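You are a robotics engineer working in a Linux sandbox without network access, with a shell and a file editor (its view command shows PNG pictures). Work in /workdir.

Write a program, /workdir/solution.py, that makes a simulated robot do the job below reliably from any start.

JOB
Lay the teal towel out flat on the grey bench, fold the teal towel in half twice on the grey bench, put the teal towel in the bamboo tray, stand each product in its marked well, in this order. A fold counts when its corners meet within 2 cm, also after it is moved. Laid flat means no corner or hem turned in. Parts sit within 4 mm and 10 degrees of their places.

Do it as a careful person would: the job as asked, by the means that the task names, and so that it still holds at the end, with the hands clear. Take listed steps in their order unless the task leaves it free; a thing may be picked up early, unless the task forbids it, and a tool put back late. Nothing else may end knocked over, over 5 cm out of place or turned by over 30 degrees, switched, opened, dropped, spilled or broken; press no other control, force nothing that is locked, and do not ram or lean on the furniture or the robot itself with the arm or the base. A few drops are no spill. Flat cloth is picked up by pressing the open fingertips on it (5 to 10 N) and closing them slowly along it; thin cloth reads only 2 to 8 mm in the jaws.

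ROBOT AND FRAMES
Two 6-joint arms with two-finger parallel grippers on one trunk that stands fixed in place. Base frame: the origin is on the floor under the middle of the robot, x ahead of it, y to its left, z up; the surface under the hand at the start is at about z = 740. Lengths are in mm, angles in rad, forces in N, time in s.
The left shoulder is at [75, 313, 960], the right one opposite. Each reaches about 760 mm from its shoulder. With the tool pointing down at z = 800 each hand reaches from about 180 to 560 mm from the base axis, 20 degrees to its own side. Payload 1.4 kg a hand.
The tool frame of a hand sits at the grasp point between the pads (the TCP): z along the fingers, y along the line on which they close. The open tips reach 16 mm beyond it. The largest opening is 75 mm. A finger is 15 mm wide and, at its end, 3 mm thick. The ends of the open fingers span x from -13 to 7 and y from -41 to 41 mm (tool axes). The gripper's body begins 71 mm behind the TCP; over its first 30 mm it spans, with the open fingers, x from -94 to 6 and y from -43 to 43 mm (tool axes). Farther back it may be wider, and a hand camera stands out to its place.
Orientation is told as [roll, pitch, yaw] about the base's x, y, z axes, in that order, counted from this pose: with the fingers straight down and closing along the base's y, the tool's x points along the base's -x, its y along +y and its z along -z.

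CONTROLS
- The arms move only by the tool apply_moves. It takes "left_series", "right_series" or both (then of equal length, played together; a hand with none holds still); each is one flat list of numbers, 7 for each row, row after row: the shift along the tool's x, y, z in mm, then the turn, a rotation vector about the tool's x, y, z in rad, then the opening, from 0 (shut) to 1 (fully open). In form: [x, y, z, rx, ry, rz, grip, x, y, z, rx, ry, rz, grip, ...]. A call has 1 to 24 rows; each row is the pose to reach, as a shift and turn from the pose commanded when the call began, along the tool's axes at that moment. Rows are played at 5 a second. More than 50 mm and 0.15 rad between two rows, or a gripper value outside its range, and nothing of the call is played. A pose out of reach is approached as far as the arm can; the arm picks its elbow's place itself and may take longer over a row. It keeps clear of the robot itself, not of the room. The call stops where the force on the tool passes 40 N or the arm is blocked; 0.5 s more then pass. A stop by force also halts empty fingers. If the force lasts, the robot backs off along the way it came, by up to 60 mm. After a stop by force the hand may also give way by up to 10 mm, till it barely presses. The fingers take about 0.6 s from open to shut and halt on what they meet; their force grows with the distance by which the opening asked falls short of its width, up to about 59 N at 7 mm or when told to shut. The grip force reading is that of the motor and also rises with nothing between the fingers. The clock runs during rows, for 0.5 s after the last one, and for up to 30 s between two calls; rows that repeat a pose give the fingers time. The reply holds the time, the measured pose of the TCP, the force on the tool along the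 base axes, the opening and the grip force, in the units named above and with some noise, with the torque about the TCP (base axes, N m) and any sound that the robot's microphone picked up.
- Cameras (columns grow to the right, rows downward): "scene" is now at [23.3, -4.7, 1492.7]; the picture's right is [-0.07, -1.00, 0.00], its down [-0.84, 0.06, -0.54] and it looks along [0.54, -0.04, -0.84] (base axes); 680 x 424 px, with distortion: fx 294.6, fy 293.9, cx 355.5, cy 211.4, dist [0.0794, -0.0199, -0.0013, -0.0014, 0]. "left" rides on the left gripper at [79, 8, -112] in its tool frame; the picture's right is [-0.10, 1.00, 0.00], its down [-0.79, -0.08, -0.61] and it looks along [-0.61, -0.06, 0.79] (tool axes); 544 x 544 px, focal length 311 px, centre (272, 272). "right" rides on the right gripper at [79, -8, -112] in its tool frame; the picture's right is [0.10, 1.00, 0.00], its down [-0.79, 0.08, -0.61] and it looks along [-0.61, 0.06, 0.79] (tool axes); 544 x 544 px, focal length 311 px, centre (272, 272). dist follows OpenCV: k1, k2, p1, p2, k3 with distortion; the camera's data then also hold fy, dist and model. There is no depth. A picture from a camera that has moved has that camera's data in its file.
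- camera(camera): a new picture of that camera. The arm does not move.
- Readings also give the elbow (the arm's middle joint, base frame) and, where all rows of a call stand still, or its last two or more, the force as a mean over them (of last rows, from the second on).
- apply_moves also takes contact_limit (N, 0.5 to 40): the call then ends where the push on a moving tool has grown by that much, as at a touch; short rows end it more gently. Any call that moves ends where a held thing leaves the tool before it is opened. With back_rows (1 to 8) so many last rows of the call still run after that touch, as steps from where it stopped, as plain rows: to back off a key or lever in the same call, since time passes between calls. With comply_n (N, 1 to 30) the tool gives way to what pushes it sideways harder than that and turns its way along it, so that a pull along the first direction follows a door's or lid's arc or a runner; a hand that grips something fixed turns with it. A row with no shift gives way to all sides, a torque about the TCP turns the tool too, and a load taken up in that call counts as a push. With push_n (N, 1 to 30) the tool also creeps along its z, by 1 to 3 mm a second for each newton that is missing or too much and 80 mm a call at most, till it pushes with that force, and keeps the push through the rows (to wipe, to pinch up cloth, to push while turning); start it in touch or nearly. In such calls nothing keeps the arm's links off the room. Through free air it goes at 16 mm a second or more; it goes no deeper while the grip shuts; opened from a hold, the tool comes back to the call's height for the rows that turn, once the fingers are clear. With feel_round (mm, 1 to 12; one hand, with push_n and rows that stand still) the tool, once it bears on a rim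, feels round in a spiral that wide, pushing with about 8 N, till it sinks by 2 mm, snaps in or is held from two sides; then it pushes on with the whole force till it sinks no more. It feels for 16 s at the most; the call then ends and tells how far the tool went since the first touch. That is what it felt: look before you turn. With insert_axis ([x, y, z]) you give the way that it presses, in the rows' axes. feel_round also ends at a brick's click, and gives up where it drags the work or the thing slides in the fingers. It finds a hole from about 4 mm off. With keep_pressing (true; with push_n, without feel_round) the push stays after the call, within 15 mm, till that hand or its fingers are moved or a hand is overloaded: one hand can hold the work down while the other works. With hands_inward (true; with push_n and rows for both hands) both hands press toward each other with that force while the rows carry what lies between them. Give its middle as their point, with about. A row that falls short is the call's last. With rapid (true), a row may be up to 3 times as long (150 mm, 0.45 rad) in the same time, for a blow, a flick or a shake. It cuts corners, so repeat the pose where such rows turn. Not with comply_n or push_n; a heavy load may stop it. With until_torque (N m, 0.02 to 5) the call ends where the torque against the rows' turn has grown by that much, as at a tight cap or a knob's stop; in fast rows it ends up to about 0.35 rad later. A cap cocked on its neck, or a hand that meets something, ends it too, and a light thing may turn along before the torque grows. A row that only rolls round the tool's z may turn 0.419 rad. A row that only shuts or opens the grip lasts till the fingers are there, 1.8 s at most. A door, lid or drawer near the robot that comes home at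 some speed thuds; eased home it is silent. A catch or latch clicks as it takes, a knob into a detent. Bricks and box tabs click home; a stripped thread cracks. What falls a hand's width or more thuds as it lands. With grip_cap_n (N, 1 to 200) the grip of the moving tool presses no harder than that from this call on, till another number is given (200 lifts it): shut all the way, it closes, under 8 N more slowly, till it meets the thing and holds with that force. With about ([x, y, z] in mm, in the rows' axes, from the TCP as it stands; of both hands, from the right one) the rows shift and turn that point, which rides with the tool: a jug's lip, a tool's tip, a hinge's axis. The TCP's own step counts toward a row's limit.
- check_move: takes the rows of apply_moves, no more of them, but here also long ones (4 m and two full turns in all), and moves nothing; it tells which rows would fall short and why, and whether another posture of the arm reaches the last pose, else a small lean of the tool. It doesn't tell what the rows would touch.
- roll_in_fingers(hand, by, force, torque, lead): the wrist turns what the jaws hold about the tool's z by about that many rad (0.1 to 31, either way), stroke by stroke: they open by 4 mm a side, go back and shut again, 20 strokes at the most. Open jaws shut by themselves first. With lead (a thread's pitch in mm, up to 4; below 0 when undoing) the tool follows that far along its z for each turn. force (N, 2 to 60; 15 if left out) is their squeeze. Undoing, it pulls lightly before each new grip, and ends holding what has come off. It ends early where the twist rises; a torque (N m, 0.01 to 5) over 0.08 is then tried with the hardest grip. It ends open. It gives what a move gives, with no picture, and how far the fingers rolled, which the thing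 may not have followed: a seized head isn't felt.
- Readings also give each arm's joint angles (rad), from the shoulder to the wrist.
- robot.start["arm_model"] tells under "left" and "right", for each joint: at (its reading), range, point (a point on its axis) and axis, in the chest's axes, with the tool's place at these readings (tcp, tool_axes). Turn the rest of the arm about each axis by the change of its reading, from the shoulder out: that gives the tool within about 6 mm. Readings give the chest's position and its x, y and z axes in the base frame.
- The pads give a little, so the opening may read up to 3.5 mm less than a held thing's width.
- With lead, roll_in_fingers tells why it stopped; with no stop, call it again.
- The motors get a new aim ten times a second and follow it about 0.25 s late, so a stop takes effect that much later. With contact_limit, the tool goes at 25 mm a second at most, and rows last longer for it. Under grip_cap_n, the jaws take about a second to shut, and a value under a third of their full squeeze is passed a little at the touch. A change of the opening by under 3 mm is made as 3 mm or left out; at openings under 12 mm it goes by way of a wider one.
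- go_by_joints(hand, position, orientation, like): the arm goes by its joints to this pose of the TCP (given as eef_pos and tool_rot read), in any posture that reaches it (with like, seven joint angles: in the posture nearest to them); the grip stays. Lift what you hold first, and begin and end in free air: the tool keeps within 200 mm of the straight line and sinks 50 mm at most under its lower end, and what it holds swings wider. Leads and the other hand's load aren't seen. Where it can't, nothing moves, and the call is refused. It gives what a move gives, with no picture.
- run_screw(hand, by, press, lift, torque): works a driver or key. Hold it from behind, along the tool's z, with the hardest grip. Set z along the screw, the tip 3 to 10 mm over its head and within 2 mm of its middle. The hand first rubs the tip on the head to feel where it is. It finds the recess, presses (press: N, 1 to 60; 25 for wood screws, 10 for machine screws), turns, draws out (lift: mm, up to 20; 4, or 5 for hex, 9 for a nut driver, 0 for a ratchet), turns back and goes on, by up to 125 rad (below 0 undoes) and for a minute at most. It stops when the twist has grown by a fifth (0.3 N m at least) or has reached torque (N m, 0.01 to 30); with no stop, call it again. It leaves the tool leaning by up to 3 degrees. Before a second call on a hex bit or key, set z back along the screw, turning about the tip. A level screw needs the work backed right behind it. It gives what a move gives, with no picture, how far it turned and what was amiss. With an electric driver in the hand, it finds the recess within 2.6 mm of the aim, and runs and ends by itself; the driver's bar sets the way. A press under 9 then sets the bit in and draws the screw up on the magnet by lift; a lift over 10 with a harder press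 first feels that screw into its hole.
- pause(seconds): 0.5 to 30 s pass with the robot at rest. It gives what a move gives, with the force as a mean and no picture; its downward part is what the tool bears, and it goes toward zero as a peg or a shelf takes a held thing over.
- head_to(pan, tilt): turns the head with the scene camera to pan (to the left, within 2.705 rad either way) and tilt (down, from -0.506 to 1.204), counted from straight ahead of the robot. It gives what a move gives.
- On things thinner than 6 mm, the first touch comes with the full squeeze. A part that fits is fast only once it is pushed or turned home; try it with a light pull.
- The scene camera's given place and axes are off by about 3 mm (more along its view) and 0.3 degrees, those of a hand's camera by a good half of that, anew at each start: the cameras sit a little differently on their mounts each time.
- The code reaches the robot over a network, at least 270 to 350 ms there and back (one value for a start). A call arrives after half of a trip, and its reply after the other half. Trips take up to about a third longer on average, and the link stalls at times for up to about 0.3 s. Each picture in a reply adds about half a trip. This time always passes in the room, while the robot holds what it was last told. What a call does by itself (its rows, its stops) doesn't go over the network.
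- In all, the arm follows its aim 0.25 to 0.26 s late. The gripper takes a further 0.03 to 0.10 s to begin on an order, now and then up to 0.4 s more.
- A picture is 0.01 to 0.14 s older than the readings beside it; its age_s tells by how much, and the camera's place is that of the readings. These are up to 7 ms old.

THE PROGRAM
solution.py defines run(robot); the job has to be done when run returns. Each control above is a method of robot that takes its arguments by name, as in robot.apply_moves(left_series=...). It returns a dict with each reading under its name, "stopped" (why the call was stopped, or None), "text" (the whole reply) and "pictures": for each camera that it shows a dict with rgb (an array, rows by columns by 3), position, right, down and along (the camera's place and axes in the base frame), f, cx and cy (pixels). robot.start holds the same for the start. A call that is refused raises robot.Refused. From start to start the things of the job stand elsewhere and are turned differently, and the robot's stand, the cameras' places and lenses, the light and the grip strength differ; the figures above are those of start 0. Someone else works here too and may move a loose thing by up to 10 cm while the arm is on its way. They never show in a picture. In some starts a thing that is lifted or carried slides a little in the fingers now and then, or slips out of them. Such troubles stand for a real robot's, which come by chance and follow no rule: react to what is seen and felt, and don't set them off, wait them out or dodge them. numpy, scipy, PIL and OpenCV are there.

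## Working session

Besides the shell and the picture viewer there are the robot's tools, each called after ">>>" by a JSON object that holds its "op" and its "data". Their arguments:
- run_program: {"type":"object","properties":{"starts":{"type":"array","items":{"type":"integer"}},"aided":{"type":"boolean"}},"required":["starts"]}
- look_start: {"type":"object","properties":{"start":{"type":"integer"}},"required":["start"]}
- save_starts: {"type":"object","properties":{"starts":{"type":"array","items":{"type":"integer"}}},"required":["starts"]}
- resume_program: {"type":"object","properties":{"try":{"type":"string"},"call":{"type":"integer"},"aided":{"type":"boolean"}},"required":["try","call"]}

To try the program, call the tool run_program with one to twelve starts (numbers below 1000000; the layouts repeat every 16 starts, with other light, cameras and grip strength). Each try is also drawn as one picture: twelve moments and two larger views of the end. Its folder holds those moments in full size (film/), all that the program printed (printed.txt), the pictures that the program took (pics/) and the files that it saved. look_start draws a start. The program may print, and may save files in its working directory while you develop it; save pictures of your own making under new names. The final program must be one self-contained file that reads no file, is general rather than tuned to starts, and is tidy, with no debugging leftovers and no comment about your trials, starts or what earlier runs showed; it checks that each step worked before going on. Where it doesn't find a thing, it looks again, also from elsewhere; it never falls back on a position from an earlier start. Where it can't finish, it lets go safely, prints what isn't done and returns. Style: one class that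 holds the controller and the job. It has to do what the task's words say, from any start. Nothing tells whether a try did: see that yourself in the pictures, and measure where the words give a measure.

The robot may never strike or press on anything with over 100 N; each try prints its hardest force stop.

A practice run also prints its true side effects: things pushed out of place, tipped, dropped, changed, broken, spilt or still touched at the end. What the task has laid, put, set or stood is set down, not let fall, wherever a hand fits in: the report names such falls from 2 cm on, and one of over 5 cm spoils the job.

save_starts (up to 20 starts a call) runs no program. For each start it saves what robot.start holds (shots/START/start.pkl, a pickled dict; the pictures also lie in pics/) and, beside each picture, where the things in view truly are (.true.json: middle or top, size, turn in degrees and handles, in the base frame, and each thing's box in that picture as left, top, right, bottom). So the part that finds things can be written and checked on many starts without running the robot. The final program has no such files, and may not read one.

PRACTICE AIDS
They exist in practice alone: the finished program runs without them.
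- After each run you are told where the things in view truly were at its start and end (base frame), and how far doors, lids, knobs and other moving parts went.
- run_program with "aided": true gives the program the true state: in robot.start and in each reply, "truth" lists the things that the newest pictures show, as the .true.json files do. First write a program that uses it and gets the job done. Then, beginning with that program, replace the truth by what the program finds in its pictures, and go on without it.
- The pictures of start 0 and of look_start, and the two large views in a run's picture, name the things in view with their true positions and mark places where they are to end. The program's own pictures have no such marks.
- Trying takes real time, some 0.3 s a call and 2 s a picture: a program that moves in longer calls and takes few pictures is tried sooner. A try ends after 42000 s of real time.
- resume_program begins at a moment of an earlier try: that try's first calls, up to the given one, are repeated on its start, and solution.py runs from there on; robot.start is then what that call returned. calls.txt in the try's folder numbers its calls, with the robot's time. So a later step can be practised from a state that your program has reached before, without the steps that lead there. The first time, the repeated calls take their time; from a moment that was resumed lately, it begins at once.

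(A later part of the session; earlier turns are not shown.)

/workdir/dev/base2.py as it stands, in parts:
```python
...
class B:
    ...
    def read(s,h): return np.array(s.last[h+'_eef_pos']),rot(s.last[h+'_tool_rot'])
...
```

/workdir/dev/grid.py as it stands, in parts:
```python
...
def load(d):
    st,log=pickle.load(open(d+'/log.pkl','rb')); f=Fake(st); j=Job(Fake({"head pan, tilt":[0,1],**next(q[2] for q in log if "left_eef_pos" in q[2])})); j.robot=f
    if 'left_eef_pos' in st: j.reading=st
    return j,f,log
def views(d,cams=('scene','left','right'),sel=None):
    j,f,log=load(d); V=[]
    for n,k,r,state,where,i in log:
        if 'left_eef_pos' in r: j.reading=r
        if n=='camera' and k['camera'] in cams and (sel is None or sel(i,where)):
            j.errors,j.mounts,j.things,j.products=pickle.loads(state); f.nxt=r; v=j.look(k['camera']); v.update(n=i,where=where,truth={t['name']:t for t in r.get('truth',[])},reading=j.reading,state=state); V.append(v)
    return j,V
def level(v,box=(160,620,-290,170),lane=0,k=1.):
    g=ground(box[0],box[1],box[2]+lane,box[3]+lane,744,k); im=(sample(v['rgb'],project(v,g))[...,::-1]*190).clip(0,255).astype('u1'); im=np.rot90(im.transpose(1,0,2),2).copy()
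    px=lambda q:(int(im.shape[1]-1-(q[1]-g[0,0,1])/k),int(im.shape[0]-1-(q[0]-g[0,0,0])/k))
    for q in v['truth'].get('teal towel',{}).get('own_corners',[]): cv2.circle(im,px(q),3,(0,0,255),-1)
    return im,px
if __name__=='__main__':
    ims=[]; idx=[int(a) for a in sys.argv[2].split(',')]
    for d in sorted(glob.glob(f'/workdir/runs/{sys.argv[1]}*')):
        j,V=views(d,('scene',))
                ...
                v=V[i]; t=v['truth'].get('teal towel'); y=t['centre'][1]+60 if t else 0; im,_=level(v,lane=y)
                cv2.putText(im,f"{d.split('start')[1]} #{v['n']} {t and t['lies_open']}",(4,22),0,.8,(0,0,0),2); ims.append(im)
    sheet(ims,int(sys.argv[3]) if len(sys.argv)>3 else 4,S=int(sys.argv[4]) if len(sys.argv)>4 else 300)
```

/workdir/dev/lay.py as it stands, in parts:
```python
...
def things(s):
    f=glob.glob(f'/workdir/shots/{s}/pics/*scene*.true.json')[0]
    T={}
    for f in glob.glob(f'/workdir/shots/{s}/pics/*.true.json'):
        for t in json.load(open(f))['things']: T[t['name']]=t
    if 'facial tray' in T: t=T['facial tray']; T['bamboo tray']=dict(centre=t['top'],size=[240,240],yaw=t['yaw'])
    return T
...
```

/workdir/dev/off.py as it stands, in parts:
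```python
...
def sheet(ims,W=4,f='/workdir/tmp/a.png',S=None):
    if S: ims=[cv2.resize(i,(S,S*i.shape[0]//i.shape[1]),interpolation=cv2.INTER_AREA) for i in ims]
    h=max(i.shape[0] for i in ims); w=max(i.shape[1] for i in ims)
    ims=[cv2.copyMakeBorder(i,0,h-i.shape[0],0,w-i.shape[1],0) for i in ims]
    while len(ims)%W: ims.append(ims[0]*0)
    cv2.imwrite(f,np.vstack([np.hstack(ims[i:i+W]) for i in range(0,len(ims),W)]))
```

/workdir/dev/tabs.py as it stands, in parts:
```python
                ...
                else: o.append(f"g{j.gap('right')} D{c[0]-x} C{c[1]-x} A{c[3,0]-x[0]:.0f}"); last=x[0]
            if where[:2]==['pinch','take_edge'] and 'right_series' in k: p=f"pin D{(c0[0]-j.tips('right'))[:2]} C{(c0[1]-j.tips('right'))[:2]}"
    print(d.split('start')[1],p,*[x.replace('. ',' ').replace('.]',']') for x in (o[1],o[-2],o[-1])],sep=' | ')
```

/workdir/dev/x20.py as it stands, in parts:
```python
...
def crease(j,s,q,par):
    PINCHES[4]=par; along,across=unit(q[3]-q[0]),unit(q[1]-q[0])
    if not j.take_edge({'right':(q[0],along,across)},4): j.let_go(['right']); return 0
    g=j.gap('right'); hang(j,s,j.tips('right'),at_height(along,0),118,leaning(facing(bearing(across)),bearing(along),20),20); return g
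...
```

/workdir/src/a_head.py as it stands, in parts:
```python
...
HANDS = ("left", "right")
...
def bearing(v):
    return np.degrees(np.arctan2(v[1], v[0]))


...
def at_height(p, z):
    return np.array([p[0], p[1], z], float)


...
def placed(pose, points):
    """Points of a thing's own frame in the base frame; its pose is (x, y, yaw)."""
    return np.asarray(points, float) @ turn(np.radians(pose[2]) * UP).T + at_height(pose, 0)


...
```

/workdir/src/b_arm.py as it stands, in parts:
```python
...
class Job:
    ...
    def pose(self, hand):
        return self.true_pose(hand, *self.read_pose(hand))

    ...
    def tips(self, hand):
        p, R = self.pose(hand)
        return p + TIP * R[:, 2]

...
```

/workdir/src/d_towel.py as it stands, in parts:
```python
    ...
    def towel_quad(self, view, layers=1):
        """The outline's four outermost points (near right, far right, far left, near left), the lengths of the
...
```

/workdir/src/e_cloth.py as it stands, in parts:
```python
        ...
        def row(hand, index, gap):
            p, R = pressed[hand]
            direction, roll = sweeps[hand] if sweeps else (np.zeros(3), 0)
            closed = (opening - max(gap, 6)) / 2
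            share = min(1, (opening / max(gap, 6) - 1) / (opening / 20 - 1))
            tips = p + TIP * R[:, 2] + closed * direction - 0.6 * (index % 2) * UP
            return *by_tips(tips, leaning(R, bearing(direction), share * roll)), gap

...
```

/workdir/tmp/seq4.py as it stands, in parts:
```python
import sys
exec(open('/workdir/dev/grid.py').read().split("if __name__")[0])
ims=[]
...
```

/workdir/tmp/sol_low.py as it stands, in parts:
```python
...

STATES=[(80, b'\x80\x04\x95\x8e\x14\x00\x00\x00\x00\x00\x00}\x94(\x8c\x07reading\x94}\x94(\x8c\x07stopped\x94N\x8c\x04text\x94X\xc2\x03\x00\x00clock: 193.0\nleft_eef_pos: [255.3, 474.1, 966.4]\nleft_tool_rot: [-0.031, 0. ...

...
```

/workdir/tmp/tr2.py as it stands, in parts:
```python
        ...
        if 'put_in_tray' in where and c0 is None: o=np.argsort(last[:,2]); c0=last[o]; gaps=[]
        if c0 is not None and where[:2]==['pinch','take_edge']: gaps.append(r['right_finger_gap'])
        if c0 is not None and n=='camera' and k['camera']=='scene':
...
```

```bash
cd /workdir && cat > tmp/seq5.py <<'E'
import sys
exec(open('/workdir/dev/grid.py').read().split("if __name__")[0])
ims=[]
for d,a,b in [x.split(':') for x in sys.argv[1].split(',')]:
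  j,V=views('/workdir/runs/'+d,('scene',),lambda i,w:int(a)<=i<=int(b))
  for v in V:
    t=v['truth'].get('teal towel'); im,_=level(v,box=(140,640,-340,160))
    cv2.putText(im,f"{d.split('start')[1]} #{v['n']} {t and t['lies_open']}",(4,30),0,1.1,(0,0,0),2); ims.append(im)
sheet(ims,int(sys.argv[2]),S=int(sys.argv[3]))
E
python3 tmp/seq5.py 068_start115:55:99,068_start123:45:99 5 300; sed -n '100,124p' runs/068_start115/out.txt | cut -c1-170
```

```text
TW 2 [[282.0, -271.0, 748.0], [424.0, -279.0, 748.0], [447.0, 35.0, 748.0], [291.0, 47.0, 748.0]] [142. 315. 156. 318.] 0.502 [[276.0, -257.0, 746.0], [281.0, -267.0, 762
==== MARK tw62 62 149.8 390
63 155.6 carry/travel/corner_gap r tips [338.   52.5 793.6] err [-0.4 -2.1  2.6] [0.1 0.5 0.3] F [-1.5, -2.9, 0.6] gap 74.6
64 cam right look/corner_gap/<genexpr> [[276, -257, 746], [281, -267, 762], [291, 40, 755], [298, 54, 745]] 767.0 0.51
PEEK f1 right 64 17.88854381999832
65 160.0 carry/travel/corner_gap r tips [ 329.5 -261.9  793.4] err [0.7 0.9 2.5] [ 0.2 -0.2 -0.1] F [-0.3, 1.1, 1.8] gap 74.6
66 cam right look/corner_gap/<genexpr> [[276, -257, 746], [281, -267, 762], [291, 40, 755], [298, 54, 745]] 767.0 0.51
PEEK f1 right 66 11.884864324004713
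67 165.3 carry/travel/slide r tips [ 362.  -116.1  797.9] err [1.  0.8 3.9] [ 0.5 -0.3 -0.3] F [1.5, -0.2, 1.1] gap 74.6
68 166.6 press/slide/fold_twice r tips [ 360.5 -117.1  765.1] err [-0.5 -0.1  2.1] [ 0.3 -0.  -0.3] F [0.6, -0.9, 0.5] gap 74.6
69 168.2 press/slide/fold_twice r tips [ 362.2 -116.2  746.9] err [0.8 0.7 6.9] [ 0.5 -0.3 -0.3] F [-0.5, 0.1, 3.6] gap 74.6
70 172.5 carry/slide/fold_twice r tips [ 361.4 -168.9  746.5] err [6.2 7.8 6.5] [ 1.5 -1.2  0.3] F [1.7, 3.5, 6.1] gap 74.6
71 173.9 carry/rise/slide r tips [ 359.  -167.6  804.5] err [-2.2  1.  -2. ] [0.8 0.6 0. ] F [-0.5, -1.2, -1.9] gap 74.6
72 177.2 carry/travel/park r tips [ 259.6 -471.   944.8] err [-0.5 -0.9  0.8] [-0.4 -0.4 -0.3] F [-1.3, 0.1, -0.5] gap 74.6
73 cam scene look/overlook/fold_twice [[222, -122, 746], [214, -130, 762], [514, -86, 755], [527, -92, 745]] 776.0 0.48
TW 2 [[250.0, -276.0, 748.0], [523.0, -247.0, 748.0], [515.0, -95.0, 748.0], [218.0, -128.0, 748.0]] [274. 152. 299. 151.] 0.458 [[222.0, -122.0, 746.0], [214.0, -130.0, 
==== MARK tw73 73 177.2 444
74 181.4 carry/travel/slide r tips [ 377.5 -185.6  796.7] err [0.7 1.  2.7] [ 0.2 -0.2 -0.1] F [-0.4, 0.6, 0.7] gap 74.6
75 182.7 press/slide/fold_twice r tips [ 376.3 -185.8  765.2] err [-0.4  0.8  2.2] [ 0.  -0.  -0.2] F [0.0, -0.7, 0.3] gap 74.6
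76 184.3 press/slide/fold_twice r tips [ 377.7 -185.8  746.4] err [0.5 1.6 6.4] [ 0.2 -0.2 -0.2] F [-0.3, 0.2, 4.4] gap 74.6
77 186.6 carry/slide/fold_twice r tips [ 354.9 -160.1  746.7] err [ 6.8 -3.5  6.7] [-0.5 -1.3  0.1] F [3.0, -0.7, 3.8] gap 74.6
78 188.0 carry/rise/slide r tips [ 355.1 -162.5  803.3] err [ 0.1 -2.2 -3.5] [-0.8 -0.3 -0.1] F [0.1, 0.3, -2.3] gap 74.6
79 191.3 carry/travel/park r tips [ 259.1 -470.   943.2] err [-0.9  0.1 -0.8] [-0.4 -0.1 -0.2] F [-0.7, 1.0, -0.8] gap 74.6
80 cam scene look/overlook/fold_twice [[210, -87, 746], [201, -95, 761], [512, -91, 754], [524, -100, 745]] 777.0 0.48
TW 2 [[225.0, -243.0, 748.0], [491.0, -251.0, 748.0], [510.0, -100.0, 748.0], [204.0, -94.0, 748.0]] [266. 152. 307. 150.] 0.46 [[210.0, -87.0, 746.0], [201.0, -95.0, 761
```

View /workdir/tmp/a.png

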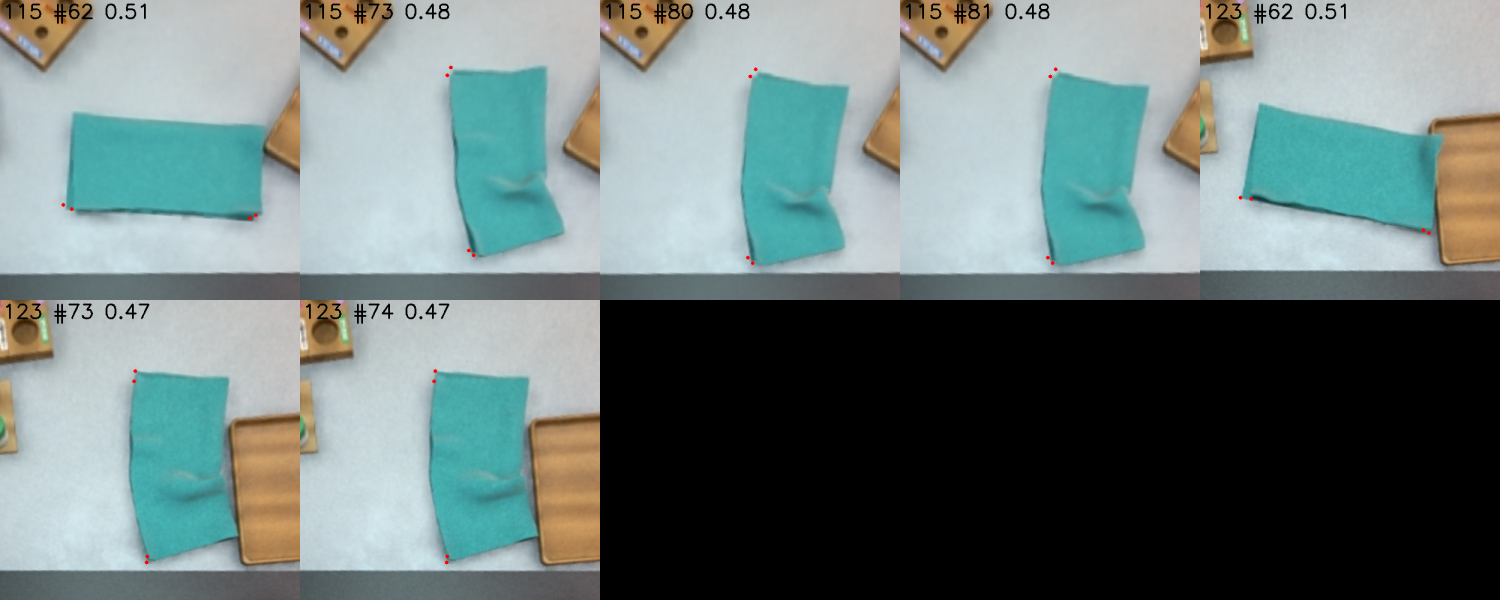

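```bash
cd /workdir && cat > tmp/kink.py <<'E'
import sys
exec(open('/workdir/dev/grid.py').read().split("if __name__")[0])
for d in sorted(sum((glob.glob(f'/workdir/runs/{p}*') for p in sys.argv[1:]),[])):
    j,f,log=load(d); sl=[i for n,k,r,st,w,i in log if 'slide' in w]
    if not sl: continue
    sc=[i for n,k,r,st,w,i in log if n=='camera' and k['camera']=='scene']
    a=max(i for i in sc if i<sl[0]); b=min([i for i in sc if i>sl[0]] or [0])
    j,V=views(d,('scene',),lambda i,w:i in(a,b))
    if len(V)<2: continue
    q0,_,_=j.towel_quad(V[0],2); q,L,ar=j.towel_quad(V[1],2); t=j.things['tray']
    own=placed((0,0,-t[2]),q0.mean(0)-at_height(t,0))[:2]; dist=np.linalg.norm((abs(own)-120).clip(0))
    print(d.split('/')[-1],'centre',q0.mean(0)[:2].round(),'yaw',round(bearing(q0[2]+q0[3]-q0[0]-q0[1])-90),'traydist',round(dist),'after',q.mean(0)[:2].round(),L.round())
E
python3 tmp/kink.py 062 063 067 068
```

```text
062_start16 centre [363. -52.] yaw -2 traydist 206 after [351. -52.] [305. 152. 303. 151.]
062_start17 centre [366. -47.] yaw -2 traydist 196 after [348. -43.] [308. 153. 302. 151.]
062_start18 centre [368. -28.] yaw -2 traydist 189 after [355. -32.] [305. 150. 286. 151.]
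062_start20 centre [370. -60.] yaw -2 traydist 243 after [352. -59.] [304. 153. 306. 149.]
062_start21 centre [369. -72.] yaw 0 traydist 237 after [353. -66.] [304. 152. 304. 150.]
062_start22 centre [368. -59.] yaw 1 traydist 201 after [357. -60.] [311. 150. 286. 152.]
062_start25 centre [ 364. -133.] yaw -1 traydist 171 after [ 364. -128.] [309. 151. 301. 152.]
062_start27 centre [366. -66.] yaw 1 traydist 159 after [355. -79.] [288. 150. 303. 152.]
062_start29 centre [363.  75.] yaw -3 traydist 197 after [343.  76.] [307. 151. 282. 152.]
062_start30 centre [370. -59.] yaw -1 traydist 277 after [350. -59.] [302. 153. 305. 152.]
062_start31 centre [355. -52.] yaw 0 traydist 253 after [346. -65.] [292. 137. 283. 154.]
063_start65 centre [366. -45.] yaw -2 traydist 198 after [354. -80.] [307. 149. 309. 150.]
063_start66 centre [364. -24.] yaw -4 traydist 193 after [363. -67.] [304. 150. 300. 157.]
063_start67 centre [ 361. -113.] yaw -10 traydist 158 after [ 369. -169.] [250. 154. 291. 155.]
063_start68 centre [362. -64.] yaw -4 traydist 241 after [ 352. -101.] [300. 149. 307. 146.]
063_start70 centre [372. -61.] yaw 0 traydist 198 after [362. -94.] [311. 157. 284. 148.]
063_start72 centre [362. -72.] yaw -6 traydist 184 after [ 348. -100.] [312. 145. 311. 146.]
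063_start74 centre [359. -58.] yaw -4 traydist 274 after [ 356. -102.] [305. 149. 300. 151.]
063_start76 centre [368. -88.] yaw -2 traydist 173 after [ 358. -130.] [299. 150. 307. 149.]
063_start77 centre [366.  74.] yaw -6 traydist 198 after [361.  16.] [280. 154. 300. 154.]
063_start79 centre [362. -59.] yaw -3 traydist 246 after [350. -95.] [313. 155. 296. 152.]
067_start100 centre [352. -53.] yaw -3 traydist 259 after [ 361. -110.] [316. 148. 303. 157.]
067_start101 centre [351. -51.] yaw -1 traydist 255 after [ 363. -110.] [315. 152. 292. 154.]
067_start102 centre [350. -68.] yaw -8 traydist 196 after [ 359. -119.] [304. 149. 301. 155.]
067_start103 centre [351. -58.] yaw 0 traydist 245 after [ 353. -112.] [310. 149. 295. 154.]
067_start104 centre [350. -58.] yaw -4 traydist 200 after [ 345. -115.] [315. 153. 294. 152.]
067_start109 centre [354.  79.] yaw -14 traydist 200 after [354.  11.] [310. 152. 299. 148.]
067_start111 centre [351. -49.] yaw -6 traydist 263 after [ 344. -108.] [312. 150. 294. 149.]
067_start96 centre [349. -59.] yaw -8 traydist 202 after [ 356. -118.] [279. 154. 301. 158.]
067_start98 centre [359. -46.] yaw -5 traydist 178 after [369. -97.] [308. 149. 310. 147.]
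067_start99 centre [ 361. -102.] yaw -7 traydist 170 after [ 355. -162.] [306. 153. 304. 155.]
068_start112 centre [363. -57.] yaw 0 traydist 207 after [ 356. -112.] [311. 155. 303. 152.]
068_start114 centre [367. -40.] yaw -4 traydist 181 after [370. -87.] [317. 155. 286. 153.]
068_start115 centre [ 361. -117.] yaw -3 traydist 160 after [ 377. -187.] [274. 152. 299. 151.]
068_start116 centre [363. -71.] yaw -5 traydist 238 after [ 364. -118.] [310. 153. 302. 151.]
068_start117 centre [362. -74.] yaw -2 traydist 239 after [ 368. -123.] [307. 150. 300. 152.]
068_start119 centre [355. -64.] yaw 1 traydist 246 after [ 365. -115.] [305. 152. 301. 151.]
068_start120 centre [359. -60.] yaw -6 traydist 196 after [ 355. -116.] [307. 151. 305. 153.]
068_start123 centre [359. -80.] yaw -10 traydist 149 after [ 368. -151.] [263. 149. 309. 152.]
068_start124 centre [356. -93.] yaw -10 traydist 176 after [ 369. -146.] [310. 149. 301. 155.]
068_start125 centre [361.  61.] yaw -5 traydist 183 after [358.  13.] [308. 149. 298. 154.]
```

```bash
cd /workdir && cat > tmp/f2p.py <<'E'
import sys
exec(open('/workdir/dev/grid.py').read().split("if __name__")[0])
def f(x): return str(np.round(x).astype(int).tolist()).replace(' ','')
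for d in sorted(sum((glob.glob(f'/workdir/runs/{p}*') for p in sys.argv[1:]),[])):
    j,fk,log=load(d); c=None; pend=None
    for idx,(n,k,r,st,w,i) in enumerate(log):
        if 'left_eef_pos' in r: j.reading=r
        t={t['name']:t for t in r.get('truth',[])}.get('teal towel')
        if t: c=np.array(t['own_corners']); lo=t['lies_open']
        if w[:2]==['press','pinch'] and w[2]=='take_edge' and 'left_series' in k and 'right_series' in k and log[idx+1][4][0]=='pinch' and 0.4<lo<0.6:
            j.errors,j.mounts,j.things,j.products=pickle.loads(st)
            far=c[np.argsort(-c[:,0])[:2]]; near=c[np.argsort(c[:,0])[:2]]
            D,C=far[np.argsort(far[:,2])]; p,R=j.pose('left'); tp=j.tips('left')
            g=[log[idx+1][2][h+'_finger_gap'] for h in HANDS]; g2=[log[idx+2][2][h+'_finger_gap'] for h in HANDS]
            outer=tp+27*R[:,1]*np.sign(R[0,1])
            pend=[d.split('/')[-1],'C-D',f(C-D),'outer-D',f(outer-D),'F',f(r['left_contact_force'][2]),'tilt',round(np.degrees(np.arcsin(-R[1,2]))),g,g2]
        if pend and n=='camera' and k['camera']=='scene':
            print(*pend,'BAD' if np.linalg.norm(c[:,None,:2]-c[:,:2],axis=-1).max()>60 else ''); pend=None
E
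python3 tmp/f2p.py 062 063 067 068 | sed 's/_start/:/'
```

```text
062:16 C-D [-8,6,5] outer-D [20,-18,-2] F 5 tilt 36 [3.8, 6.6] [3.5, 6.3] 
062:17 C-D [-7,5,7] outer-D [13,-18,0] F 2 tilt 35 [3.6, 6.5] [3.6, 6.5] 
062:18 C-D [-11,-3,4] outer-D [9,-21,-1] F 5 tilt 36 [6.4, 6.2] [4.2, 6.1] 
062:20 C-D [-10,7,8] outer-D [17,-16,-1] F 5 tilt 36 [4.3, 4.0] [4.0, 4.0] 
062:21 C-D [-6,2,12] outer-D [22,-15,24] F 15 tilt 33 [0.0, 10.6] [0.0, 10.4] 
062:22 C-D [-13,13,10] outer-D [41,-30,40] F 12 tilt 38 [0.0, 10.4] [0.0, 10.4] 
062:25 C-D [-12,2,5] outer-D [16,-22,0] F 4 tilt 36 [3.7, 4.4] [3.3, 4.4] BAD
062:27 C-D [-10,2,8] outer-D [10,-14,0] F 7 tilt 37 [6.6, 6.2] [6.6, 6.2] 
062:29 C-D [-5,4,8] outer-D [9,-13,-3] F 5 tilt 36 [5.8, 4.2] [5.4, 4.2] 
062:30 C-D [-10,9,6] outer-D [14,-11,-2] F 4 tilt 36 [6.1, 6.7] [4.5, 6.7] 
062:31 C-D [5,-91,10] outer-D [14,-8,-2] F 8 tilt 34 [1.4, 4.1] [1.3, 4.0] BAD
063:65 C-D [-11,4,4] outer-D [14,-18,1] F 5 tilt 36 [4.0, 6.6] [3.8, 6.6] 
063:65 C-D [-11,10,5] outer-D [10,-15,1] F 5 tilt 35 [6.4, 6.8] [6.0, 6.4] 
063:66 C-D [-12,5,4] outer-D [12,-17,0] F 4 tilt 36 [4.1, 4.7] [4.0, 4.6] 
063:66 C-D [-9,-1,14] outer-D [12,-18,4] F 4 tilt 36 [4.6, 7.1] [4.4, 5.4] 
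063:67 C-D [-14,8,1] outer-D [5,-4,-5] F 2 tilt 36 [5.5, 6.4] [5.3, 6.2] 
063:68 C-D [-13,1,3] outer-D [15,-16,0] F 3 tilt 36 [7.0, 5.3] [6.4, 5.1] 
063:70 C-D [-15,10,7] outer-D [14,-19,-1] F 4 tilt 36 [6.2, 6.8] [6.0, 6.6] 
063:70 C-D [-15,2,11] outer-D [11,-21,-1] F 5 tilt 36 [3.8, 6.4] [3.6, 4.4] 
063:72 C-D [-18,8,3] outer-D [18,-22,-5] F 4 tilt 35 [4.8, 6.8] [4.8, 6.1] 
063:74 C-D [-10,-6,4] outer-D [10,-23,-2] F 6 tilt 35 [6.5, 4.6] [6.1, 4.6] 
063:76 C-D [-13,6,6] outer-D [13,-21,2] F 4 tilt 36 [6.8, 6.5] [6.5, 6.5] 
063:77 C-D [-12,7,5] outer-D [6,-9,-6] F 4 tilt 36 [4.4, 6.7] [4.4, 6.3] 
063:77 C-D [-9,-1,17] outer-D [13,-3,14] F 13 tilt 34 [0.0, 6.7] [0.0, 6.7] BAD
063:79 C-D [-12,9,9] outer-D [12,-11,-2] F 4 tilt 36 [6.3, 7.4] [6.1, 7.4] 
067:100 C-D [-9,18,10] outer-D [14,-17,6] F 4 tilt 45 [5.5, 4.8] [4.8, 4.8] BAD
067:101 C-D [-13,17,6] outer-D [8,-14,6] F 4 tilt 45 [4.4, 5.5] [4.2, 5.5] BAD
067:102 C-D [-15,1,5] outer-D [4,-16,0] F 2 tilt 41 [6.1, 4.9] [4.9, 4.9] 
067:103 C-D [-7,7,6] outer-D [16,-19,9] F 4 tilt 41 [4.4, 7.7] [4.3, 7.6] 
067:103 C-D [91,-166,2] outer-D [44,-13,10] F 16 tilt 10 [4.5, 6.0] [4.2, 4.0] BAD
067:104 C-D [-11,15,3] outer-D [11,-17,2] F 6 tilt 45 [4.2, 7.8] [4.0, 7.5] BAD
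067:109 C-D [-10,9,6] outer-D [3,-21,-2] F 4 tilt 35 [6.1, 6.7] [3.8, 6.6] 
067:111 C-D [-10,13,9] outer-D [8,-16,-4] F 3 tilt 39 [4.4, 6.0] [2.4, 5.6] BAD
067:96 C-D [31,0,2] outer-D [49,-13,6] F 14 tilt 6 [2.9, 12.0] [2.7, 12.0] BAD
067:97 C-D [38,309,5] outer-D [-5,303,-4] F 13 tilt 5 [2.1, 4.0] [2.1, 4.0] BAD
067:98 C-D [-12,4,6] outer-D [6,-19,1] F 3 tilt 41 [4.9, 4.7] [4.7, 3.9] 
067:99 C-D [-11,14,9] outer-D [9,-12,2] F 4 tilt 45 [4.2, 6.0] [4.2, 5.5] BAD
068:112 C-D [-8,10,6] outer-D [13,-23,4] F 2 tilt 45 [6.4, 7.0] [6.2, 6.8] 
068:114 C-D [-14,13,9] outer-D [4,-26,2] F 3 tilt 41 [5.4, 6.8] [5.4, 6.5] 
068:116 C-D [-9,10,7] outer-D [8,-26,2] F 5 tilt 46 [6.9, 6.6] [6.9, 6.3] 
068:117 C-D [-10,6,3] outer-D [8,-24,0] F 4 tilt 41 [6.3, 6.3] [6.1, 4.4] 
068:119 C-D [-6,5,8] outer-D [14,-29,8] F 4 tilt 41 [8.4, 12.0] [8.2, 12.0] 
068:120 C-D [-9,10,5] outer-D [8,-26,1] F 4 tilt 45 [4.6, 6.7] [4.6, 6.7] 
068:124 C-D [-21,4,16] outer-D [13,-30,10] F 5 tilt 46 [2.6, 6.4] [2.6, 6.4] BAD
068:125 C-D [-6,-7,6] outer-D [2,-20,-4] F 2 tilt 35 [7.0, 7.2] [6.9, 6.9] 
```

```bash
cd /workdir && for r in $(ls runs | cut -c1-3 | sort -u); do d=$(ls -d runs/${r}_* | head -1); p=$(grep -h -m1 "^PINCHES" $d/solution.py | cut -c1-110); if [ -n "$p" ]; then echo "$r $p"; fi; done | uniq -f1; ls dev tmp | tr '\n' ' '; grep -l "tray" dev/x*.py
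```

```text
028 PINCHES = {1: (30, 15, 42, 0), 2: (16, 25, 46, 10), 4: (20, 28, 58, 15)}
030 PINCHES = {1: (25, 15, 42, 0), 2: (16, 32, 46, 10), 4: (20, 28, 58, 15)}
037 PINCHES = {1: (19, 16, 42, 5), 2: (16, 32, 46, 10), 4: (20, 42, 60, 15)}
038 PINCHES = {1: (19, 16, 42, 5), 2: (15, 22, 52, 10), 4: (20, 42, 60, 15)}
040 PINCHES = {1: (19, 16, 42, 5), 2: (15, 17, 52, 10), 4: (20, 42, 60, 15)}
042 PINCHES = {1: (19, 16, 42, 5, 0), 2: (15, 17, 52, 10, 35), 4: (20, 42, 60, 15, 0)}
045 PINCHES = {1: (19, 16, 42, 5, 0, 0), 2: (13, 17, 54, 8, 14, 35), 4: (16, 42, 66, 12, 24, 0)}
046 PINCHES = {1: (19, 16, 42, 5, 0, 0), 2: (13, 17, 54, 8, 14, 35), 4: (18, 76, 66, 14, 22, 0)}
063 PINCHES = {1: (19, 16, 42, 5, 0, 0), 2: (13, 17, 54, 8, 22, 35), 4: (18, 76, 66, 14, 36, 0)}
068 PINCHES = {1: (19, 16, 42, 5, 0, 0), 2: (13, 21, 54, 8, 22, 35), 4: (18, 76, 66, 14, 22, 0)}
dev: base.py base2.py build.py cache_held.py caddy.py clear.py dbg.py e1.py e2.py e3.py e4.py e5.py e6.py e7.py ends.py f1tab.py flog.sh geo.py grid.py hands.py held.py heldeval.py ins.py kin.py lay.py mont.py off.py peeks.py pfind.py pplan.py rolls.py seq.py showheld.py showlook.py showsight.py sighteval.py tabs.py top.py track.py trackstat.py v1.py v2.py v3.py v4.py v5.py v6.py wlog.py x1.py x10.py x11.py x12.py x13.py x14.py x15.py x16.py x17.py x18.py x19.py x2.py x20.py x3.py x4.py x5.py x6.py x7.py x8.py x9.py zoom.py  tmp: a.png b.png cal.pkl cal0.pkl cal10.pkl cal11.pkl cal13.pkl cal2.pkl cal3.pkl cal7.pkl cl.py e1.py e2.py e3.py e4.py ed.py f2p.py held058.pkl held059.pkl kink.py l.py m0.png m1.png mv.py o1.txt o2.txt p1.py p2.py p3.py peek_062_063.pkl rows.pkl rows058.pkl rows059.pkl seq.py seq2.py seq3.py seq4.py seq5.py sol_hang.py sol_low.py sol_turn.py spread.py spread2.py spread3.py spread4.py spread5.py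 st.py t1.py t10.py t11.py t12.py t13.py t14.py t15.py t16.py t17.py t18.py t19.py t2.py t20.py t21.py t22.py t23.py t3.py t4.py t5.py t6.py t7.py t8.py t9.py tr.py tr2.py v65.py v66.py z.py z2.py dev/x10.py
dev/x12.py
dev/x15.py
dev/x16.py
dev/x18.py
dev/x19.py
dev/x20.py
dev/x4.py
dev/x8.pygrep: runs/002_start1/solution.py: No such file or directory
```

```bash
cd /workdir && python3 tmp/seq4.py 068_start113:0:120 5 300; grep -v "cam \|FLAT" runs/068_start113/out.txt | sed -n '5,30p' | cut -c1-150
```

```text
6 16.1 carry/travel/calibrate l tips [543.1 222.4 883.5] err [-0.4  0.8  3.2] [-0.2 -0.1  0.1] F [0.6, 0.2, 0.2] gap 74.9
6 16.1 carry/travel/calibrate r tips [ 334.3 -362.   911.1] err [-1.3 -0.3 -0.7] [-0.3  0.5 -0.4] F [0.5, 1.1, -0.4] gap 74.9
9 21.9 carry/travel/calibrate l tips [557.5 246.1 888.4] err [ 0.2 -0.5  0.7] [ 0.2  0.3 -0.1] F [2.8, -0.3, -0.6] gap 74.9
9 21.9 carry/travel/calibrate r tips [ 324.3 -366.   928.5] err [0.  0.  0.5] [-0.2  0.   0.1] F [0.0, -0.1, -0.9] gap 74.9
12 27.3 carry/travel/park l tips [262.2 470.5 942.9] err [ 2.1  0.5 -1.1] [ 0.2 -0.2  0.1] F [1.9, 0.7, 0.2] gap 74.9
12 27.3 carry/travel/park r tips [ 259.6 -468.1  943.5] err [-0.5  1.9 -0.5] [ 0.1 -0.4 -0.1] F [-0.9, 1.1, -0.4] gap 74.9
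15 32.8 carry/travel/take_corner r tips [300.  -31.3 822.5] err [0.8 1.3 3.5] [ 0.4 -0.1  0.2] F [0.6, -0.2, 0.8] gap 74.9
17 34.9 press/pinch/take_corner r tips [304.4 -26.7 762.7] err [2.2 0.3 4.7] [ 0.4 -0.2 -0.2] F [-0.8, -0.5, -0.1] gap 41.9
18 36.7 press/pinch/take_corner r tips [303.3 -26.1 745.9] err [ 3.3  1.2 15.9] [ 0.5 -0.3 -0.1] F [-1.6, -1.5, 7.9] gap 41.9
19 55.2 pinch/take_corner/spread r tips [304.9 -22.  745.8] err [ 4.9  5.1 16.4] [ 1.5 -0.4 -0. ] F [-0.1, 0.2, 7.9] gap 4.6
20 56.6 carry/rise/take_corner r tips [302.7 -20.9 786.7] err [-2.2  1.1 -4.1] [0.  0.2 0.2] F [-0.6, -0.2, -2.3] gap 4.6
21 60.3 carry/drape/spread r tips [ 303.1 -213.6  794.3] err [-1.8  0.7 -0.6] [-0.3  0.4 -0.7] F [1.2, 0.0, -0.5] gap 4.6
23 65.0 carry/travel/take_corner l tips [281.7  31.7 821.1] err [-0.6  1.2  2.1] [ 0.1 -0.2 -0. ] F [2.3, -2.1, 0.4] gap 74.9
25 67.2 press/pinch/take_corner l tips [278.7  38.5 759.8] err [-1.  -1.1  1.8] [-0.  -0.2 -0.2] F [-0.4, -0.7, 1.2] gap 41.9
26 69.0 press/pinch/take_corner l tips [279.5  38.7 746.8] err [-1.1 -1.9 16.8] [-0.3  0.1 -0. ] F [-1.7, 0.7, 8.2] gap 41.9
27 74.4 pinch/take_corner/spread l tips [278.4  35.8 746.6] err [-1.9 -4.5 17.1] [-1.5  1.1  0.1] F [1.4, 0.2, 8.3] gap 2.6
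28 75.9 carry/rise/take_corner l tips [275.6  33.1 789.2] err [-2.6 -2.4 -2.5] [-0.9  0.7 -0.1] F [-1.2, -0.8, -2.1] gap 2.6
29 79.3 carry/spread/lay_flat l tips [400.2  72.6 967.8] err [-125.4   -3.2  -74.9] [-0.5 18.8 -0.5] F [0.1, -1.4, -0.6] gap 0.0
29 79.3 carry/spread/lay_flat r tips [ 398.8 -164.7  966.9] err [-126.6    1.6  -75.6] [ 0.4 19.7  0.2] F [0.1, 0.6, 0.0] gap 4.3
     >> ['stopped in row 10 (left hand): the held thing left the tool; the commanded pose is now the measured one']
30 84.2 carry/lay_down/spread l tips [252.2  77.8 743.5] err [2.  1.9 2.6] [ 0.1 -0.6  0. ] F [0.8, 2.0, 4.3] gap 0.0
30 84.2 carry/lay_down/spread r tips [ 256.7 -167.5  746.3] err [ 6.4 -1.2  5.3] [-0.2 -1.1 -0.3] F [0.2, -0.9, 5.6] gap 4.3
31 86.0 set_opening/let_go/lay_down l tips [251.1  61.1 752.3] err [  1.1 -13.8  10.9] [-3.9  0.2  0.2] F [-1.0, -2.7, 4.0] gap 44.6
31 86.0 set_opening/let_go/lay_down r tips [ 248.9 -161.5  752.9] err [-0.8  4.4 11.7] [ 1.5  1.3 -0.7] F [-0.6, 0.2, 6.3] gap 43.9
32 87.5 carry/rise/let_go l tips [249.3  60.7 810.7] err [-1.6 -0.3 -1.6] [-0.5  0.7  0.1] F [-0.5, 0.9, -2.9] gap 45.2
32 87.5 carry/rise/let_go r tips [ 247.7 -159.   810.6] err [-1.1  2.2 -2.4] [ 0.8  0.4 -0.1] F [1.1, -0.1, -3.1] gap 44.2
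```

View /workdir/tmp/a.png

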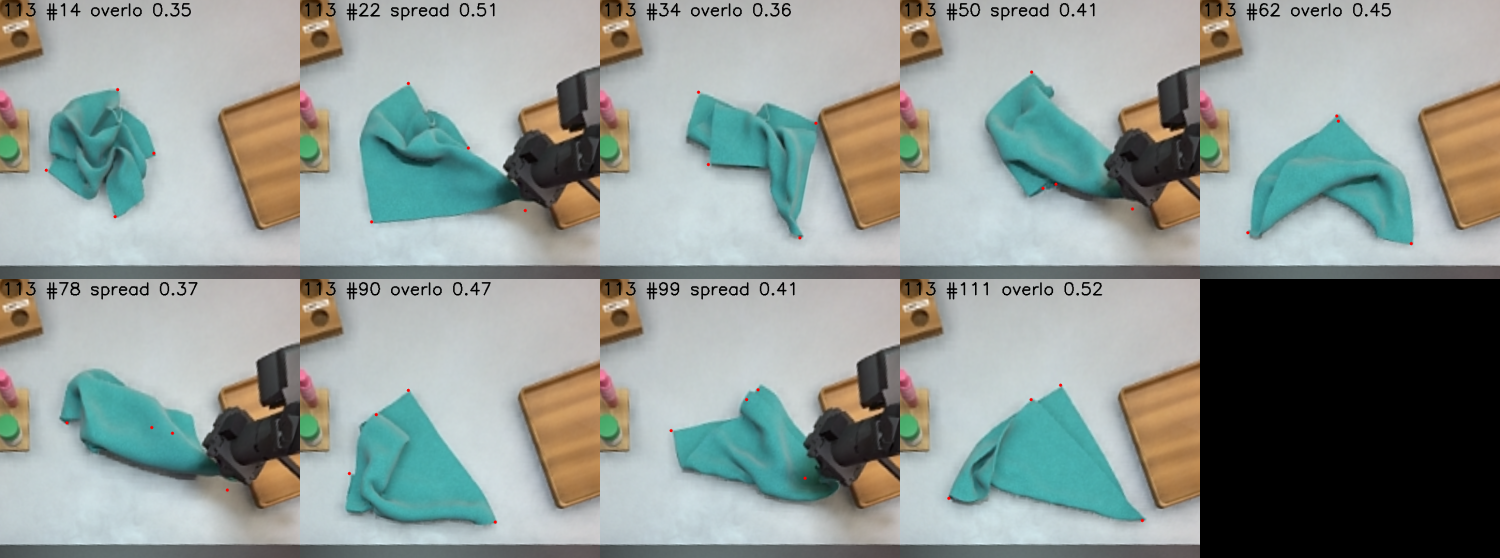

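```bash
cd /workdir && cat > tmp/cg.py <<'E'
import sys
exec(open('/workdir/dev/grid.py').read().split("if __name__")[0])
rows=[]
for d in sorted(sum((glob.glob(f'/workdir/runs/{p}*') for p in sys.argv[1:]),[])):
    try: j,fk,log=load(d)
    except Exception: continue
    k0=0
    for idx,(n,k,r,st,w,i) in enumerate(log):
        if 'left_eef_pos' in r: j.reading=r
        if n=='apply_moves' and 'rise' in w and 'take_corner' in w:
            h='left' if 'left_series' in k else 'right'; g=r[h+'_finger_gap']
            if g<1.2: rows.append((h,0,0,0,k0,d,i)); continue
            j.errors,j.mounts,j.things,j.products=pickle.loads(st)
            t={t['name']:t for t in r.get('truth',[])}.get('teal towel')
            lost=0; nc=-1
            for n2,k2,r2,_,w2,i2 in log[idx+1:]:
                if 'set_opening' in w2: break
                if 'left_eef_pos' in r2: j.reading=r2
                if n2=='apply_moves' and r2[h+'_finger_gap']<1.2: lost=1
                t={t['name']:t for t in r2.get('truth',[])}.get('teal towel')
                if t and nc<0: nc=int((np.linalg.norm(np.array(t['own_corners'])-j.tips(h),axis=1)<50).sum())
            rows.append((h,g,nc,lost,k0,d,i)); k0+=1
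for h in HANDS:
  for first in (1,0):
    print(h,'first' if first else 'later',' '.join('%.1f%s%s'%(g,{0:'o',1:'',-1:'?'}.get(nc,'*%d'%nc),'L'*l) for hh,g,nc,l,k0,_,_ in sorted(rows) if hh==h and (k0<2)==first))
E
python3 tmp/cg.py 06
```

```text
left first 0.0o 0.0o 0.0o 0.0o 0.0o 0.0o 0.0o 0.0o 0.0o 0.0o 0.0o 0.0o 0.0o 0.0o 0.0o 0.0o 0.0o 0.0o 0.0o 0.0o 0.0o 2.1 2.5oL 2.6oL 2.7 2.8 3.1oL 3.2 3.2 3.4 3.4 3.5 3.5 3.5 3.5 3.5 3.6 3.6 3.6 3.6 3.6 3.6 3.6 3.6 3.6 3.7 3.7 3.7 3.7 3.7 3.7 3.7 3.7 3.7 3.7 3.7 3.8 3.8 3.8 3.8 3.9 3.9 3.9 3.9 4.0 4.2 4.2 4.4 4.4 4.4 4.5 4.5 4.6 4.6 4.7 4.7 4.8 4.8 4.8 4.8 4.9 4.9 5.0 5.1 5.1 5.2 5.4 6.2 8.6
left later 0.0o 0.0o 0.0o 0.0o 0.0o 0.0o 0.0o 0.0o 0.0o 0.0o 0.0o 0.0o 0.0o 0.0o 0.0o 0.0o 0.0o 0.0o 0.0o 0.0o 0.0o 0.0o 0.0o 0.0o 0.0o 0.0o 0.0o 0.0o 0.0o 0.0o 0.0o 0.0o 0.0o 0.0o 0.0o 0.0o 0.0o 0.0o 0.0o 0.0o 0.0o 0.0o 2.0 2.2o 2.3oL 2.3 2.8o 2.9 2.9 2.9 2.9 3.0 3.0 3.1o 3.1 3.1 3.3 3.3 3.4 3.5o 3.6o 3.6o 3.6 3.6 3.6*2 3.7 3.8o 3.8o 3.8 3.8 3.8 3.9o 3.9 4.0o 4.0o 4.0 4.1o 4.1o 4.1o 4.1o 4.1 4.1 4.1 4.1 4.1 4.2o 4.2 4.2 4.2 4.2 4.2 4.2 4.2 4.2 4.4o 4.4 4.4 4.4 4.4 4.4 4.4*2 4.5o 4.6o 4.6o 4.6o 4.7 4.8 4.8 5.0 5.0 5.2o 5.2 5.3 5.5o 5.5o 5.6 6.0o 6.2o 6.4o 6.4 6.4 6.5o 6.5o 6.6o 6.6 6.8 6.8 6.9*2 7.0o 7.0o 7.3*2 7.7o 7.8o 8.4o 8.5 11.0o
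right first 3.6 3.6 3.6 3.6 3.7 3.7 3.7 3.7 3.7 3.7 3.7 3.7 3.8 3.8 3.8 3.8 3.8 3.8 3.8 3.8 3.8 3.9 3.9 3.9 3.9 3.9 3.9 4.0 4.0 4.0 4.0 4.0 4.0 4.1 4.1 4.2 4.2 4.2 4.2 4.3 4.4 4.5 4.6 4.6 4.7 4.7 4.7 4.8 4.8 4.8 4.8 4.8 4.8 4.8 4.9 4.9 4.9 4.9 5.0 5.0 5.0 5.1 5.1 5.1 5.2 5.2 5.3 5.4
right later 0.0o 0.0o 0.0o 0.0o 0.0o 0.0o 0.0o 0.0o 0.0o 0.0o 0.0o 0.0o 0.0o 0.0o 0.0o 0.0o 0.0o 0.0o 0.0o 0.0o 0.0o 0.0o 0.0o 0.0o 0.0o 0.0o 0.0o 0.0o 0.0o 0.0o 0.0o 0.0o 0.0o 0.0o 0.0o 0.0o 0.0o 0.0o 0.0o 0.0o 0.0o 0.0o 0.0o 0.0o 0.0o 0.0o 0.0o 0.0o 0.0o 0.0o 0.0o 0.0o 0.0o 1.7o 2.0 2.1 2.3 3.0o 3.0 3.1o 3.1oL 3.1oL 3.1 3.1 3.2 3.3 3.4o 3.4 3.4 3.5 3.5 3.6 3.6 3.6 3.6 3.6 3.6 3.6 3.7 3.7 3.8 3.8 3.8 3.9o 3.9o 3.9 3.9*2 4.0o 4.0o 4.0 4.0 4.0 4.0 4.1 4.1 4.1 4.1 4.1 4.2o 4.2 4.2 4.2 4.2 4.2 4.2*2 4.3o 4.3 4.3 4.3 4.3 4.3 4.3 4.4o 4.4o 4.4oL 4.4 4.4 4.4 4.4 4.4 4.4 4.4 4.4 4.4 4.4 4.4 4.4 4.4 4.5 4.5 4.5 4.6o 4.6 4.6 4.6 4.6 4.6 4.7 4.7 4.8 4.8 4.8 4.8 4.8 4.8 4.8 4.8 4.8 4.9o 4.9 4.9 4.9 4.9 4.9 5.0 5.0 5.0 5.1o 5.1*2 5.2 5.2 5.3*2 5.4 5.5 5.5 6.0 6.0*2 6.5o 6.6*3 6.7*2 6.8*2 7.1 7.7*2 11.0o 11.8o
```

```bash
cd /workdir && cat > tmp/seq6.py <<'E'
import sys
exec(open('/workdir/dev/grid.py').read().split("if __name__")[0])
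cols=int(sys.argv[2]); ims=[]
for d,a in [x.split(':') for x in sys.argv[1].split(',')]:
  j,V=views('/workdir/runs/'+d,('scene',),lambda i,w:('lay_flat' in w or 'spread' in w) and int(a)<=i); row=[]
  for v in V[:cols]:
    t=v['truth'].get('teal towel'); im,px=level(v,box=(160,640,-260,220),lane=j.things['bench'][1])
    for k,q in enumerate(t['own_corners'] if t else []): cv2.circle(im,px(q),7,[(0,0,255),(0,255,255),(255,0,255),(255,255,255)][k],-1)
    cv2.putText(im,f"{d.split('start')[1]} #{v['n']}",(4,34),0,1.2,(0,0,0),2); row.append(im)
  ims+=row+[row[0]*0]*(cols-len(row))
sheet(ims,cols,S=int(sys.argv[3]))
E
python3 tmp/seq6.py 067_start100:80,067_start101:80,067_start104:80,067_start111:80,067_start97:80,067_start102:120 8 215
```

```text
(no output)
```

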